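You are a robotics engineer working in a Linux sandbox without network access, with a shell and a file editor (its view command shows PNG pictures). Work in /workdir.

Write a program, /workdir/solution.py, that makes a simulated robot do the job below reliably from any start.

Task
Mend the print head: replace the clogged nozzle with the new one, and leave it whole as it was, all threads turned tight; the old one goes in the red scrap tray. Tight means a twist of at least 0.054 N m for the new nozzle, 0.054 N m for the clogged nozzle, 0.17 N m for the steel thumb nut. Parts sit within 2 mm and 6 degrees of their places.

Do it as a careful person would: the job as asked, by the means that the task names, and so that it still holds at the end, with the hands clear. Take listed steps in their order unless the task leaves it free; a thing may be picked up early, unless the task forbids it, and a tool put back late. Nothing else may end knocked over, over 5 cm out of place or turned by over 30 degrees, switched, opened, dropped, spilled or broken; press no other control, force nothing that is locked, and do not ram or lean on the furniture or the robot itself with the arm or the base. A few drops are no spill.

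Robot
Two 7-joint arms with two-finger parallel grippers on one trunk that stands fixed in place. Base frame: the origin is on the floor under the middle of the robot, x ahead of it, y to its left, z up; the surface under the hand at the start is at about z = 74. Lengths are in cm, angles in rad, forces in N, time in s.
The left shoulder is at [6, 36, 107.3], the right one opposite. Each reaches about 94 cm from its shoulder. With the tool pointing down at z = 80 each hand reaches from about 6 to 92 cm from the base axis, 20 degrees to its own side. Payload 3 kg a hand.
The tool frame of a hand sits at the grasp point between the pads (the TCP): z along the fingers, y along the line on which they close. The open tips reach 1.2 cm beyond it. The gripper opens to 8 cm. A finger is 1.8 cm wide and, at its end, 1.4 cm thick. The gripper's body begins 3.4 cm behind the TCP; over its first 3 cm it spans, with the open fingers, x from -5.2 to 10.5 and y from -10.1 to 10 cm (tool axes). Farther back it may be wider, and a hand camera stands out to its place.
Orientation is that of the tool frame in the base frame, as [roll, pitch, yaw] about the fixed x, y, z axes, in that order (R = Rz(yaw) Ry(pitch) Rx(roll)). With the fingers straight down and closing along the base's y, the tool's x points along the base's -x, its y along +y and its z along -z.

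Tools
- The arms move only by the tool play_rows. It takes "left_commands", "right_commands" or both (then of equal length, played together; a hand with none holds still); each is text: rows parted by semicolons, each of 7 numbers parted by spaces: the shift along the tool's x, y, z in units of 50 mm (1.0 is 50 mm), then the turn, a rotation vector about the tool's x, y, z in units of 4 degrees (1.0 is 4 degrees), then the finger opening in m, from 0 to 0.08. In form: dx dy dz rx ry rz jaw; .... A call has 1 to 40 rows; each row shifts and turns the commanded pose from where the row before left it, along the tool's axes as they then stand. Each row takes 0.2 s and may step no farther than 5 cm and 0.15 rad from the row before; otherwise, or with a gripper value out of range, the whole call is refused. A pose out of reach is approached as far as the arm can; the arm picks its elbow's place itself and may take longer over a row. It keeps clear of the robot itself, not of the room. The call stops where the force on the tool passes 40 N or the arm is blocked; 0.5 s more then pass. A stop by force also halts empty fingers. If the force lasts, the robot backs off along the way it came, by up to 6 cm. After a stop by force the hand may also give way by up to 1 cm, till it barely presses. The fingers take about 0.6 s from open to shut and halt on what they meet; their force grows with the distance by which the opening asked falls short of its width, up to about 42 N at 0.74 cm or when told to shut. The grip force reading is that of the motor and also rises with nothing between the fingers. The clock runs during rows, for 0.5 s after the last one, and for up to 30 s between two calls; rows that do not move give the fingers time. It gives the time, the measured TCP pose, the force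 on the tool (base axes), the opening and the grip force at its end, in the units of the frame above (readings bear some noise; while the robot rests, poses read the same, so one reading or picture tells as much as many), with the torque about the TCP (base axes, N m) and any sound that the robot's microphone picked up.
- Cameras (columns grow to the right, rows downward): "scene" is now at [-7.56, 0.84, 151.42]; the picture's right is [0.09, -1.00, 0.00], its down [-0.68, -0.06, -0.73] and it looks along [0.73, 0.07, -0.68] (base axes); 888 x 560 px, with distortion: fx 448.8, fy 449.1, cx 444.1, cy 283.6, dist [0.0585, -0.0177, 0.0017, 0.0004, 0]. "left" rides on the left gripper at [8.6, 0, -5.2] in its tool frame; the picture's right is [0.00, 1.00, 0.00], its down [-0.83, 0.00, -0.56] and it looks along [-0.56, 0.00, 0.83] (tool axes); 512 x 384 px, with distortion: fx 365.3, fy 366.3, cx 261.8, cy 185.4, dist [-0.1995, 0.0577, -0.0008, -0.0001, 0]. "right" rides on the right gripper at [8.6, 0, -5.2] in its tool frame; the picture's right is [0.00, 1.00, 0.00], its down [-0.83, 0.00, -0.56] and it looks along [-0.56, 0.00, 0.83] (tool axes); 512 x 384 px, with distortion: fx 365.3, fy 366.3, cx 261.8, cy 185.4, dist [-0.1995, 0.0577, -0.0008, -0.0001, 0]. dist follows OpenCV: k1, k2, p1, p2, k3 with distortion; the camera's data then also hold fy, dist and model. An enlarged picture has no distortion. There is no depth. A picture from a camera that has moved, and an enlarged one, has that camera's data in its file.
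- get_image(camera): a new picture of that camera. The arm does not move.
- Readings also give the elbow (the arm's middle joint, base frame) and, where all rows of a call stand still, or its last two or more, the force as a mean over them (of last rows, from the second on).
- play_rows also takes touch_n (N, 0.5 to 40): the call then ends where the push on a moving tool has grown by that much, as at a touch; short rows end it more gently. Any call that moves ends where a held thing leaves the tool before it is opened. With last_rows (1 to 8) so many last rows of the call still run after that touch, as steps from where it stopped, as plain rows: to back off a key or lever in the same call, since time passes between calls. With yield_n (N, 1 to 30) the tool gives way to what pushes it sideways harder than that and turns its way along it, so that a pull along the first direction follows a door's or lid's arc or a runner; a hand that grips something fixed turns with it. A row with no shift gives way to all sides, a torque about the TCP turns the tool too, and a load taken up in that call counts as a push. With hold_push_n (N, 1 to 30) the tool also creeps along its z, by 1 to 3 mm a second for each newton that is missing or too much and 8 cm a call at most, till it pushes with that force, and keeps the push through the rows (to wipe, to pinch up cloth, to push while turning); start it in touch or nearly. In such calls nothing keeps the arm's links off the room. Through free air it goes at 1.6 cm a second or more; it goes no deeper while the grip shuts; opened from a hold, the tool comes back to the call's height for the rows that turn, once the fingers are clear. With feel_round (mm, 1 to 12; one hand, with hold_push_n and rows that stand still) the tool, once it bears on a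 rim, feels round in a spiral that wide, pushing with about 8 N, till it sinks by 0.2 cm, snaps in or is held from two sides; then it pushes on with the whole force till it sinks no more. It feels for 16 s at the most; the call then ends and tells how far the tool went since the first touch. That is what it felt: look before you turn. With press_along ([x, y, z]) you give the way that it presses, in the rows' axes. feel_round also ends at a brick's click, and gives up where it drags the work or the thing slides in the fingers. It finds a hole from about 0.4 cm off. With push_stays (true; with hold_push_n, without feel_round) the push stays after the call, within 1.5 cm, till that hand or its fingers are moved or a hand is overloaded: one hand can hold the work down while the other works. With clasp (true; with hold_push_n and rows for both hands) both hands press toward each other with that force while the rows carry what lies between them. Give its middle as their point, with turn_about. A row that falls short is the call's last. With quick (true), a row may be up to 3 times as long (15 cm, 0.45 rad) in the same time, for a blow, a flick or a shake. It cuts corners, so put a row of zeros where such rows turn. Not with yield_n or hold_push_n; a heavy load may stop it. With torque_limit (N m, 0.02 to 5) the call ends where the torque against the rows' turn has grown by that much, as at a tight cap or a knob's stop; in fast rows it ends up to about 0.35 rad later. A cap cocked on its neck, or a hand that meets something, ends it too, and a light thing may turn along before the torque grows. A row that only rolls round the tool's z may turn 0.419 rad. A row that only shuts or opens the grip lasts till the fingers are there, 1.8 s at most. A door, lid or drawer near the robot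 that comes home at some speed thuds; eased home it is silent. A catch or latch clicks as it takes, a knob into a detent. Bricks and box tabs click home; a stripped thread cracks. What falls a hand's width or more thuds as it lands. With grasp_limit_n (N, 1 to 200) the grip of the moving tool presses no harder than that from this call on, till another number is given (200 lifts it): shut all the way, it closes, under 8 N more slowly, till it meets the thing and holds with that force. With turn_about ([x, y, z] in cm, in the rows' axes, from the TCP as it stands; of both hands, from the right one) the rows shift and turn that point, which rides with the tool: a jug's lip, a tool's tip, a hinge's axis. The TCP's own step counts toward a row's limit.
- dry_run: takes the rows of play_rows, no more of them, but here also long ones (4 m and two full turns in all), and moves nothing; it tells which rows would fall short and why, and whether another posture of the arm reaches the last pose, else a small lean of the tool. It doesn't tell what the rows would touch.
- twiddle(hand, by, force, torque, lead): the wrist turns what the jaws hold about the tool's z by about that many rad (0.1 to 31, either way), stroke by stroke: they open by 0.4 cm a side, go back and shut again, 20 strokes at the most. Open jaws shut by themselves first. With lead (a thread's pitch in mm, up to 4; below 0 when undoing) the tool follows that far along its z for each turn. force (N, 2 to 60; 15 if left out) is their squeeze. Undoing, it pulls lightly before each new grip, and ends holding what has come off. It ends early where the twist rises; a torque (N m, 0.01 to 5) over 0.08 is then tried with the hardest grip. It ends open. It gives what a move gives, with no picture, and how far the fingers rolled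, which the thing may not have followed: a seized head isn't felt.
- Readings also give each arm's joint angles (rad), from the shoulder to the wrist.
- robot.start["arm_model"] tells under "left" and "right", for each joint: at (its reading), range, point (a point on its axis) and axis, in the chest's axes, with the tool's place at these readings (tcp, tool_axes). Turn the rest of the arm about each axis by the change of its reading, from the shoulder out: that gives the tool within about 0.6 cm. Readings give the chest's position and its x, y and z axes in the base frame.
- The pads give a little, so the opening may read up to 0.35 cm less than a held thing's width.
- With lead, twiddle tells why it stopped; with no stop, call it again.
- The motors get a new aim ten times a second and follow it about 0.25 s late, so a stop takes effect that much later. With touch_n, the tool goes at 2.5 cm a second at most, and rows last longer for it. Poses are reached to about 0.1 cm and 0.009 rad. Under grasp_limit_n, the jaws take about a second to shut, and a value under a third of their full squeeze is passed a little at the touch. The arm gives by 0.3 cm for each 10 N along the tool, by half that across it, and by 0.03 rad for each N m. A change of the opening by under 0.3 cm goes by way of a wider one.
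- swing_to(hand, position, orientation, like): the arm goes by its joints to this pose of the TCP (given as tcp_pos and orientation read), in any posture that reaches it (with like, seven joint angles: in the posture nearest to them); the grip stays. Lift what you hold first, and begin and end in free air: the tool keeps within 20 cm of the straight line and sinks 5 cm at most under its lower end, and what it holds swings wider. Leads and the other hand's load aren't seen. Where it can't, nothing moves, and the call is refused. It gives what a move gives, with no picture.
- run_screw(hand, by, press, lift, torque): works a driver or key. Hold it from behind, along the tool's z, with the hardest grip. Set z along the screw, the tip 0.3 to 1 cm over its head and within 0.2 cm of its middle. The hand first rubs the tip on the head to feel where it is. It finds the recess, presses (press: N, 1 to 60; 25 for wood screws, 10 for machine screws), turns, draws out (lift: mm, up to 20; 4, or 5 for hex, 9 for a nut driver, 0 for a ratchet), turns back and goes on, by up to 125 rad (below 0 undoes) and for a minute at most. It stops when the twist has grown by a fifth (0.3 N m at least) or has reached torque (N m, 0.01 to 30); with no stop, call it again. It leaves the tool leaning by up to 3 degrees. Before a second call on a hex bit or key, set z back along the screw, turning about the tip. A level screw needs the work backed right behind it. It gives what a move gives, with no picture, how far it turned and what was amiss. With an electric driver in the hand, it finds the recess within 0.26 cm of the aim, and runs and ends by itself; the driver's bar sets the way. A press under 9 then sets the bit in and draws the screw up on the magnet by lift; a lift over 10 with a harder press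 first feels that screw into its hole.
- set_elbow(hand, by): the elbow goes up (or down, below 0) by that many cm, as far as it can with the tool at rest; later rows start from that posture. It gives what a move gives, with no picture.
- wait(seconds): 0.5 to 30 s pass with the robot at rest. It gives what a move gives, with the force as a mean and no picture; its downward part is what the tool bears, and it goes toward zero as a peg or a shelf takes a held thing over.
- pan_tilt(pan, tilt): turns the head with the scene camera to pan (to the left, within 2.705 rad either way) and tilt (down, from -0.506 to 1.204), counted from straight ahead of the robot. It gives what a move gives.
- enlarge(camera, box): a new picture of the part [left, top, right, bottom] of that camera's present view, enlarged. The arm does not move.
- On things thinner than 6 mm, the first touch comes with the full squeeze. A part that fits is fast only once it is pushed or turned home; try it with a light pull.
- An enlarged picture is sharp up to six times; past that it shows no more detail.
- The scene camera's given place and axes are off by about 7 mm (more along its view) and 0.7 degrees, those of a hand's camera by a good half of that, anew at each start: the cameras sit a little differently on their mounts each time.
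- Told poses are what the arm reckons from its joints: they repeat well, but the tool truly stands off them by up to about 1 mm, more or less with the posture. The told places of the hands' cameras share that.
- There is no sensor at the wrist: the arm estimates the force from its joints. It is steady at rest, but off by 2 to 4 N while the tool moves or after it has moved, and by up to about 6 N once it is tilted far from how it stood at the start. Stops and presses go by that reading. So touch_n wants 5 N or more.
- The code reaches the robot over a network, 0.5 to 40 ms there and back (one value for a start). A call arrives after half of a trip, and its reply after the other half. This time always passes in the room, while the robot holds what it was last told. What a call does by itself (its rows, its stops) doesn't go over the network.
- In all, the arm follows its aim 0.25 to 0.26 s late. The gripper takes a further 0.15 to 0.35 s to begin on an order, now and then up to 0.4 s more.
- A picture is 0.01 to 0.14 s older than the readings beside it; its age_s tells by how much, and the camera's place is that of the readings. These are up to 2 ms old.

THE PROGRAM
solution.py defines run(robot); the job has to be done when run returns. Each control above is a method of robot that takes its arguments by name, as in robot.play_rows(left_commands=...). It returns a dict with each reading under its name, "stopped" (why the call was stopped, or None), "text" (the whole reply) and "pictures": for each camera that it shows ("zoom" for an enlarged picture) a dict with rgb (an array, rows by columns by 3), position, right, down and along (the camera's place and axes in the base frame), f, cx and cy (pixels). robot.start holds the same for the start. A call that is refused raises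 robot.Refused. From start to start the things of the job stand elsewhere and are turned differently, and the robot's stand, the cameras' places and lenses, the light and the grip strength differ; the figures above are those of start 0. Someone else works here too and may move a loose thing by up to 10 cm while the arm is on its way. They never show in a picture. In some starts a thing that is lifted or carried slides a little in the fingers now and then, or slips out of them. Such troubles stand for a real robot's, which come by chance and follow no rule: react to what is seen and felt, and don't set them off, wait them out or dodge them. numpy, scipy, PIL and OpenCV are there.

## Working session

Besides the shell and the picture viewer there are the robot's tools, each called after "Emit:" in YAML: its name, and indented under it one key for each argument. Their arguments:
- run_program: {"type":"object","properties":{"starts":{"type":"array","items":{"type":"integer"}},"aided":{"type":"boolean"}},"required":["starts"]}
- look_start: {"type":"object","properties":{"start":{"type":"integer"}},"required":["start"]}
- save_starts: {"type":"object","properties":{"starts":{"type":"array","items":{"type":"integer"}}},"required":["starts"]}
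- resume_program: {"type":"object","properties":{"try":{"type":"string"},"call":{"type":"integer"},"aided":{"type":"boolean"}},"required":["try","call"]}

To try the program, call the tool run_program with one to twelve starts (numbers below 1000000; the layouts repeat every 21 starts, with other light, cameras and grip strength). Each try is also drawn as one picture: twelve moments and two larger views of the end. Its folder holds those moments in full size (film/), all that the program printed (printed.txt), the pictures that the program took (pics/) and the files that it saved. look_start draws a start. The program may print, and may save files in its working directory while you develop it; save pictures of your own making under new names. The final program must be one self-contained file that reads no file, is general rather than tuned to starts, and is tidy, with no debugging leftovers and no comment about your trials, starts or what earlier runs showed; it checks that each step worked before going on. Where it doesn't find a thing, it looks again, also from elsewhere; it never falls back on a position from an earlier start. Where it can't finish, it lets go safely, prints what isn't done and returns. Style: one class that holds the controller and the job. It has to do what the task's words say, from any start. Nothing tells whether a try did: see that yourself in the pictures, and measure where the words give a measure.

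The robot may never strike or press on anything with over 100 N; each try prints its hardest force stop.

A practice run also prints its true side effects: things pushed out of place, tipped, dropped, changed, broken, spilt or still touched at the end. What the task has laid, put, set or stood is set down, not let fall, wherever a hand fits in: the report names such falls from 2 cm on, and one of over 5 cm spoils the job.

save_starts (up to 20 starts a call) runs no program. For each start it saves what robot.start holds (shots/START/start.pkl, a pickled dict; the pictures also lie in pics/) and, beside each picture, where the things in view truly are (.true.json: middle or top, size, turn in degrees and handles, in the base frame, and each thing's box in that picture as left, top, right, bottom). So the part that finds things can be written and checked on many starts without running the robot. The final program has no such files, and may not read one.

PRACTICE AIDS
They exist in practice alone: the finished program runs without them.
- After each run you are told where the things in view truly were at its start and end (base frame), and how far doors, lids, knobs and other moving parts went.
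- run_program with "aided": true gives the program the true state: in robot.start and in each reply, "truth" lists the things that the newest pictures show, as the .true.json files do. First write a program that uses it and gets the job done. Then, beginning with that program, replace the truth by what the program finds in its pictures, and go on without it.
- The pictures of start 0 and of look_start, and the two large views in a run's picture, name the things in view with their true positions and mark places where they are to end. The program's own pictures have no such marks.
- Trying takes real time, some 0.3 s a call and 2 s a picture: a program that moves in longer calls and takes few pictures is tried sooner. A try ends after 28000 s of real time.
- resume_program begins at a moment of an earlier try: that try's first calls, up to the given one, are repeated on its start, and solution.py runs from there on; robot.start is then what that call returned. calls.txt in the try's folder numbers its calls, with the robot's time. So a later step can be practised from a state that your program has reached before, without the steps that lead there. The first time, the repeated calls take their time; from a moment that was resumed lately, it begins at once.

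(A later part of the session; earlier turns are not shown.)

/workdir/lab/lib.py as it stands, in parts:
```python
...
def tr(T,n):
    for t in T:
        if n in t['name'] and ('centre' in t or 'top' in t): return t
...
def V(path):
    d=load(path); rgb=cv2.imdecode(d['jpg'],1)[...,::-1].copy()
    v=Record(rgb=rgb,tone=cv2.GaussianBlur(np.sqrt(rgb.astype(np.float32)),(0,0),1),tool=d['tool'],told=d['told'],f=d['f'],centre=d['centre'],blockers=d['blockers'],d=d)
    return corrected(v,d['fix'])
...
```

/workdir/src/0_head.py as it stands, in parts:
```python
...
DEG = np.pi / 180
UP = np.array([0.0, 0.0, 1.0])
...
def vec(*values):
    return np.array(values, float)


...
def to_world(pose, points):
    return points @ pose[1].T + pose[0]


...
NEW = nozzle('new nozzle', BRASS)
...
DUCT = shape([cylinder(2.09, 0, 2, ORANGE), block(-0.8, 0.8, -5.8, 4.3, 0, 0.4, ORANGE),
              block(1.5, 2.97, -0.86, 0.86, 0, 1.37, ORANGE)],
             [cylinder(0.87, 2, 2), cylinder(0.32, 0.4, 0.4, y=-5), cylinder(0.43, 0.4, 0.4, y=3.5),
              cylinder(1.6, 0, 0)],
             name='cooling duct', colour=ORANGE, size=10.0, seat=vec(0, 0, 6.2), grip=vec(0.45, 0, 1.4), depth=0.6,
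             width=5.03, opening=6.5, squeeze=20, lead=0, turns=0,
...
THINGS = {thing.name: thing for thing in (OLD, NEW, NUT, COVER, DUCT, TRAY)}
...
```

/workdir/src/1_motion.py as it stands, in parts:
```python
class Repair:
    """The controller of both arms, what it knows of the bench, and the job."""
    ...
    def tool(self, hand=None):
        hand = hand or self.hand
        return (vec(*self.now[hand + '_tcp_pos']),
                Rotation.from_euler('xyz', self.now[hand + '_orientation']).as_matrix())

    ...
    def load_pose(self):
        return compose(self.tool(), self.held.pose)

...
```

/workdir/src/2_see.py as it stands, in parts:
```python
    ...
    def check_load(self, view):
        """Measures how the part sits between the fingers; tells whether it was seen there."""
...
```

View /workdir/tmp/m.png

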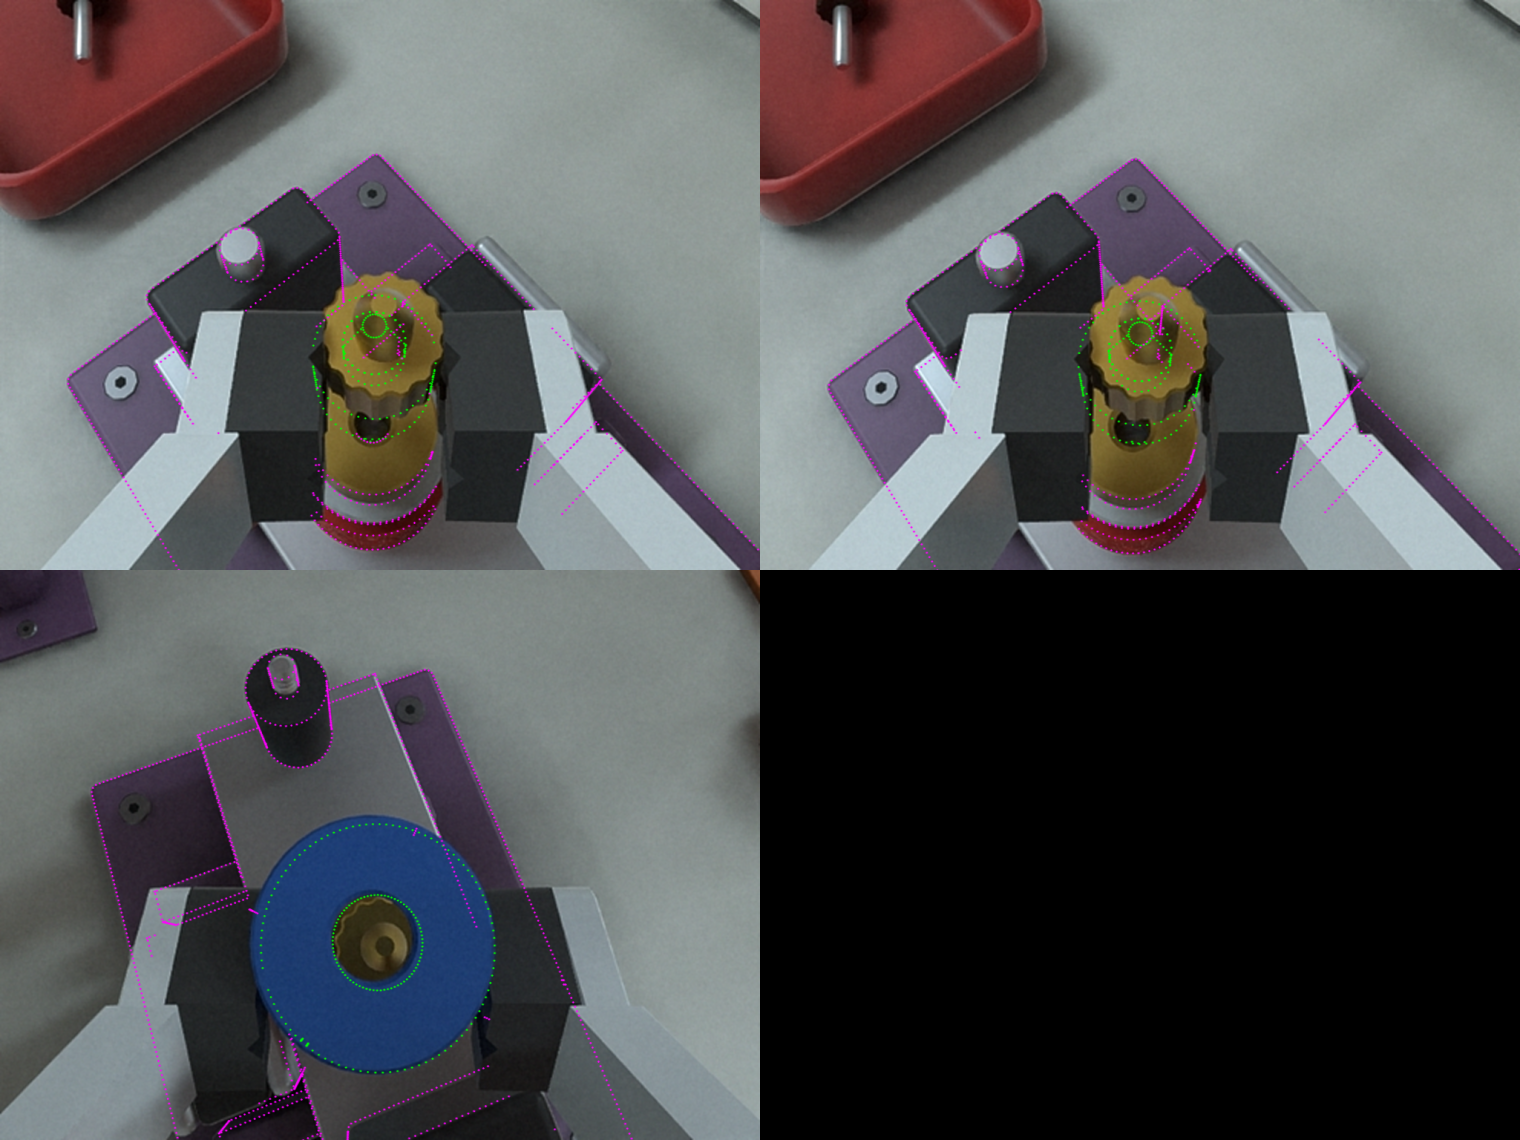

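```bash
cd /workdir && cat > lab/t21.py <<'E'
exec(open('/workdir/lab/lib.py').read())
exec(''.join(open(f).read() for f in sorted(glob.glob('/workdir/src/[1-9]_*.py'))))
import re
from multiprocessing import Pool
def one(f):
    v=V(f); d=v.d
    if d['who']!='set_in' or d['held'] is None: return
    j=Repair.__new__(Repair); j.now=d['now']; j.hand=d['camera']; j.held=d['held']; j.held.part=part=THINGS[j.held.part.name]
    t=tr(list(d['truth'].values()),part.name.split()[-1] if part is not NEW else 'new')
    if not t: return
    hd=d['head']; log=open(f.rsplit('/',1)[0]+'/log.txt').read()
    c0=to_world(j.load_pose(),part.grip); t0=time.time()
    shares=[]; g=globals(); _f=g['fit']
    def ff(*a,**k):
        r=_f(*a,**k); shares.append(r[0]); return r
    g['fit']=ff; ok=j.check_load(v); g['fit']=_f
    p=j.load_pose(); c=to_world(p,vec(0.45,-0.8,1) if part is DUCT else part.solids[:,7].max()/2*UP)
    pitch=np.arctan2(j.tool()[1][2,0],-j.tool()[1][2,2])/DEG
    err=c-vec(*t['centre'])
    return '%s %s pitch %.0f ok %d first %.2f best %.2f n %d moved %s err %s tilt %.0f/%s %.1fs'%(f[5:-4],part.name.split()[-1],pitch,ok,shares[0],max(shares),len(shares),to_world(p,part.grip)-c0,err,np.arccos(p[1][2,2])/DEG,t.get('tilt'),time.time()-t0),abs(pitch)>25 or shares[0]<0.75
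fs=[]
for d in sorted(sum((glob.glob('runs/'+a) for a in sys.argv[1:]),[])):
    try: fs+=['%s/view_%s.pkl'%(d,n) for n in re.findall(r'fit check_load .*? v(\d+)',open(d+'/log.txt').read())]
    except: pass
with Pool(4) as P:
    for r in P.map(one,fs):
        if r and r[1]: print(r[0])
E
nproc; python3 lab/t21.py '028*' '032*' '029*'
```

```text
2
028_start29/view_222 nozzle pitch 70 ok 1 first 0.48 best 0.74 n 13 moved [ 0.02 -0.04  0.01] err [0.   0.28 0.22] tilt 5/0 1.1s
028_start29/view_230 nozzle pitch 75 ok 1 first 0.78 best 0.78 n 1 moved [ 0.03 -0.07 -0.06] err [0.03 0.22 0.09] tilt 1/7 0.1s
028_start29/view_238 nozzle pitch 74 ok 1 first 0.79 best 0.79 n 1 moved [-0.01 -0.05 -0.07] err [ 0.06  0.11 -0.05] tilt 3/8 0.1s
028_start29/view_246 nozzle pitch 71 ok 1 first 0.83 best 0.83 n 1 moved [ 0.01 -0.12 -0.08] err [ 0.1   0.08 -0.04] tilt 3/6 0.1s
028_start29/view_327 cover pitch -25 ok 1 first 0.83 best 0.83 n 1 moved [-0.03  0.11 -0.02] err [-0.03  0.02  0.07] tilt 0/0 0.1s
028_start29/view_455 nut pitch -0 ok 1 first 0.66 best 0.87 n 13 moved [-0.    0.09 -0.2 ] err [ 0.04  0.09 -0.12] tilt 1/0 0.8s
028_start30/view_165 nozzle pitch 0 ok 1 first 0.63 best 0.89 n 13 moved [-0.08 -0.04 -0.1 ] err [-0.05 -0.16  0.13] tilt 2/1 1.1s
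028_start30/view_244 cover pitch -0 ok 1 first 0.73 best 0.78 n 13 moved [-0.03 -0.13  0.03] err [-0.03 -0.22  0.03] tilt 1/0 0.8s
028_start32/view_242 nozzle pitch -25 ok 1 first 0.49 best 0.57 n 13 moved [-0.03 -0.09  0.04] err [-0.04 -0.19 -0.  ] tilt 7/1 0.8s
028_start32/view_250 nozzle pitch -26 ok 1 first 0.54 best 0.54 n 13 moved [-0.    0.    0.02] err [-0.05 -0.01 -0.11] tilt 1/1 0.9s
028_start32/view_258 nozzle pitch -27 ok 1 first 0.52 best 0.68 n 13 moved [-0.03 -0.08  0.05] err [-0.01 -0.12 -0.01] tilt 5/1 1.0s
028_start32/view_266 nozzle pitch -21 ok 1 first 0.45 best 0.56 n 13 moved [ 0.1   0.1  -0.31] err [ 0.14 -0.11 -0.37] tilt 1/8 0.8s
028_start32/view_274 nozzle pitch -24 ok 1 first 0.46 best 0.57 n 13 moved [ 0.07  0.03 -0.02] err [ 0.12 -0.23 -0.08] tilt 8/9 0.8s
028_start32/view_282 nozzle pitch -26 ok 1 first 0.47 best 0.47 n 13 moved [0.08 0.13 0.03] err [ 0.09 -0.15  0.  ] tilt 3/7 0.7s
028_start32/view_380 nut pitch 0 ok 1 first 0.68 best 0.86 n 13 moved [-0.1  -0.13 -0.06] err [-0.1  -0.21 -0.1 ] tilt 1/0 1.2s
028_start35/view_248 nozzle pitch 48 ok 1 first 0.61 best 0.64 n 13 moved [0.01 0.01 0.  ] err [0.1  0.22 0.01] tilt 1/24 1.1s
028_start35/view_256 nozzle pitch 48 ok 1 first 0.57 best 0.57 n 13 moved [ 0.03 -0.02  0.01] err [ 0.19  0.14 -0.06] tilt 2/25 0.8s
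028_start38/view_298 duct pitch -0 ok 1 first 0.66 best 0.87 n 13 moved [-0.05 -0.1   0.05] err [-0.01 -0.05  0.06] tilt 2/4 1.4s
028_start41/view_195 nozzle pitch 70 ok 1 first 0.49 best 0.81 n 13 moved [0.06 0.1  0.24] err [-0.12 -0.04  0.19] tilt 7/2 0.9s
028_start41/view_203 nozzle pitch 78 ok 1 first 0.77 best 0.77 n 1 moved [ 0.03  0.03 -0.06] err [-0.02  0.06  0.1 ] tilt 1/6 0.1s
028_start41/view_259 cover pitch -0 ok 1 first 0.50 best 0.76 n 13 moved [-0.09  0.06 -0.78] err [-0.01  0.06  0.09] tilt 1/1 0.8s
028_start41/view_507 nut pitch -1 ok 1 first 0.65 best 0.89 n 13 moved [-0.05 -0.09 -0.22] err [ 0.   -0.14 -0.07] tilt 2/2 1.1s
029_start23/view_165 nozzle pitch -18 ok 1 first 0.61 best 0.61 n 13 moved [-0.02 -0.03  0.  ] err [ 0.06 -0.09  0.15] tilt 9/1 0.9s
029_start23/view_221 cover pitch -0 ok 1 first 0.71 best 0.89 n 13 moved [0.01 0.05 0.1 ] err [-0.    0.15  0.09] tilt 1/0 1.0s
029_start26/view_161 nozzle pitch -0 ok 1 first 0.55 best 0.64 n 13 moved [ 0.04  0.1  -0.26] err [-0.   -0.06  0.13] tilt 2/4 0.9s
029_start35/view_229 nozzle pitch -40 ok 1 first 0.73 best 0.86 n 13 moved [-0.06  0.01 -0.16] err [-0.05  0.06 -0.13] tilt 2/2 0.7s
029_start37/view_228 cover pitch -0 ok 1 first 0.71 best 0.95 n 13 moved [-0.11  0.1   0.04] err [-0.11 -0.01 -0.02] tilt 1/0 0.9s
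029_start38/view_244 cover pitch -2 ok 1 first 0.46 best 0.85 n 13 moved [ 0.   -0.06  0.13] err [-0.07 -0.13 -0.06] tilt 6/7 0.9s
029_start38/view_307 nut pitch 55 ok 1 first 0.86 best 0.86 n 1 moved [ 0.01  0.07 -0.07] err [ 0.03  0.08 -0.06] tilt 0/0 0.1s
029_start39/view_217 cover pitch -1 ok 1 first 0.42 best 0.50 n 13 moved [-0.06  0.1  -0.48] err [-0.02 -0.12  0.67] tilt 12/0 0.9s
029_start39/view_224 cover pitch 12 ok 1 first 0.44 best 0.90 n 13 moved [ 0.03 -0.02 -0.55] err [ 0.06 -0.13  0.08] tilt 13/12 0.9s
032_start31/view_180 nozzle pitch -11 ok 1 first 0.75 best 0.75 n 13 moved [ 0.   -0.04  0.02] err [ 0.07 -0.11 -0.  ] tilt 2/2 0.7s
032_start35/view_337 nozzle pitch -55 ok 1 first 0.86 best 0.86 n 1 moved [-0.06  0.   -0.05] err [-0.07  0.14 -0.03] tilt 1/0 0.1s
032_start43/view_272 nozzle pitch -40 ok 1 first 0.75 best 0.78 n 13 moved [ 0.02 -0.03  0.01] err [ 0.08 -0.03  0.07] tilt 3/1 0.7s
032_start43/view_328 cover pitch -1 ok 1 first 0.53 best 0.94 n 13 moved [ 0.06 -0.16  0.02] err [ 0.05 -0.19 -0.03] tilt 1/0 0.8s
032_start49/view_282 nozzle pitch 70 ok 1 first 0.52 best 0.52 n 13 moved [-0.   -0.01 -0.01] err [-0.12 -0.09 -0.26] tilt 2/1 0.8s
032_start49/view_289 nozzle pitch 72 ok 1 first 0.56 best 0.59 n 13 moved [-0.01 -0.01  0.  ] err [-0.07 -0.13 -0.21] tilt 1/2 1.1s
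032_start49/view_297 nozzle pitch 71 ok 1 first 0.45 best 0.55 n 13 moved [-0.03 -0.02  0.  ] err [-0.1  -0.15 -0.17] tilt 4/1 0.8s
032_start49/view_304 nozzle pitch 75 ok 1 first 0.46 best 0.57 n 13 moved [ 0.01 -0.   -0.29] err [-0.16 -0.1  -0.5 ] tilt 4/4 0.8s
032_start49/view_312 nozzle pitch 79 ok 1 first 0.52 best 0.61 n 13 moved [-0.02 -0.02 -0.6 ] err [-0.06 -0.09 -1.1 ] tilt 12/8 0.8s
032_start49/view_376 nozzle pitch 70 ok 1 first 0.49 best 0.62 n 13 moved [-0.04 -0.03 -0.6 ] err [-0.1  -0.01 -0.8 ] tilt 11/0 1.1s
032_start49/view_402 nozzle pitch 2 ok 1 first 0.49 best 0.73 n 13 moved [ 0.06 -0.06 -0.09] err [ 0.03 -0.09  0.05] tilt 2/3 0.6s
032_start49/view_495 cover pitch 55 ok 1 first 0.52 best 0.81 n 13 moved [0.14 0.01 0.47] err [0.21 0.08 0.15] tilt 8/0 0.5s
032_start49/view_505 cover pitch 63 ok 1 first 0.39 best 0.81 n 13 moved [-0.01 -0.05  0.09] err [0.15 0.07 0.1 ] tilt 8/0 0.4s
032_start49/view_512 cover pitch 71 ok 1 first 0.38 best 0.55 n 13 moved [-0.09 -0.09  0.21] err [ 0.18  0.29 -0.18] tilt 12/4 0.6s
032_start49/view_519 cover pitch 82 ok 1 first 0.32 best 0.51 n 13 moved [-0.04 -0.13  0.31] err [0.18 0.25 0.01] tilt 11/5 0.5s
032_start49/view_528 cover pitch 90 ok 1 first 0.42 best 0.62 n 13 moved [ 0.01 -0.05  0.25] err [0.17 0.17 0.23] tilt 9/14 0.6s
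032_start49/view_537 cover pitch 82 ok 1 first 0.42 best 0.81 n 13 moved [-0.04 -0.11 -0.1 ] err [0.17 0.04 0.14] tilt 2/5 0.8s
032_start49/view_546 cover pitch 80 ok 1 first 0.52 best 0.85 n 13 moved [-0.02 -0.08 -0.11] err [ 0.08 -0.09  0.02] tilt 3/3 0.7s
032_start49/view_555 cover pitch 78 ok 1 first 0.47 best 0.84 n 13 moved [ 0.    0.02 -0.01] err [ 0.13 -0.07 -0.04] tilt 0/1 0.8s
```

```bash
cd /workdir; ls; wc -l src/*.py; ls runs | tail -25; nproc
```

```text
dev
lab
pics
runs
shots
solution.py
src
src_v1
start0
tmp
  686 src/0_head.py
  244 src/1_motion.py
  262 src/2_see.py
  440 src/3_job.py
 1632 total
028_start41
029_start23
029_start26
029_start31
029_start32
029_start34
029_start35
029_start37
029_start38
029_start39
029_start41
030_start31
031_start31
032_start24
032_start31
032_start35
032_start41
032_start42
032_start43
032_start46
032_start48
032_start49
032_start51
033_start35
034_start35
2
```

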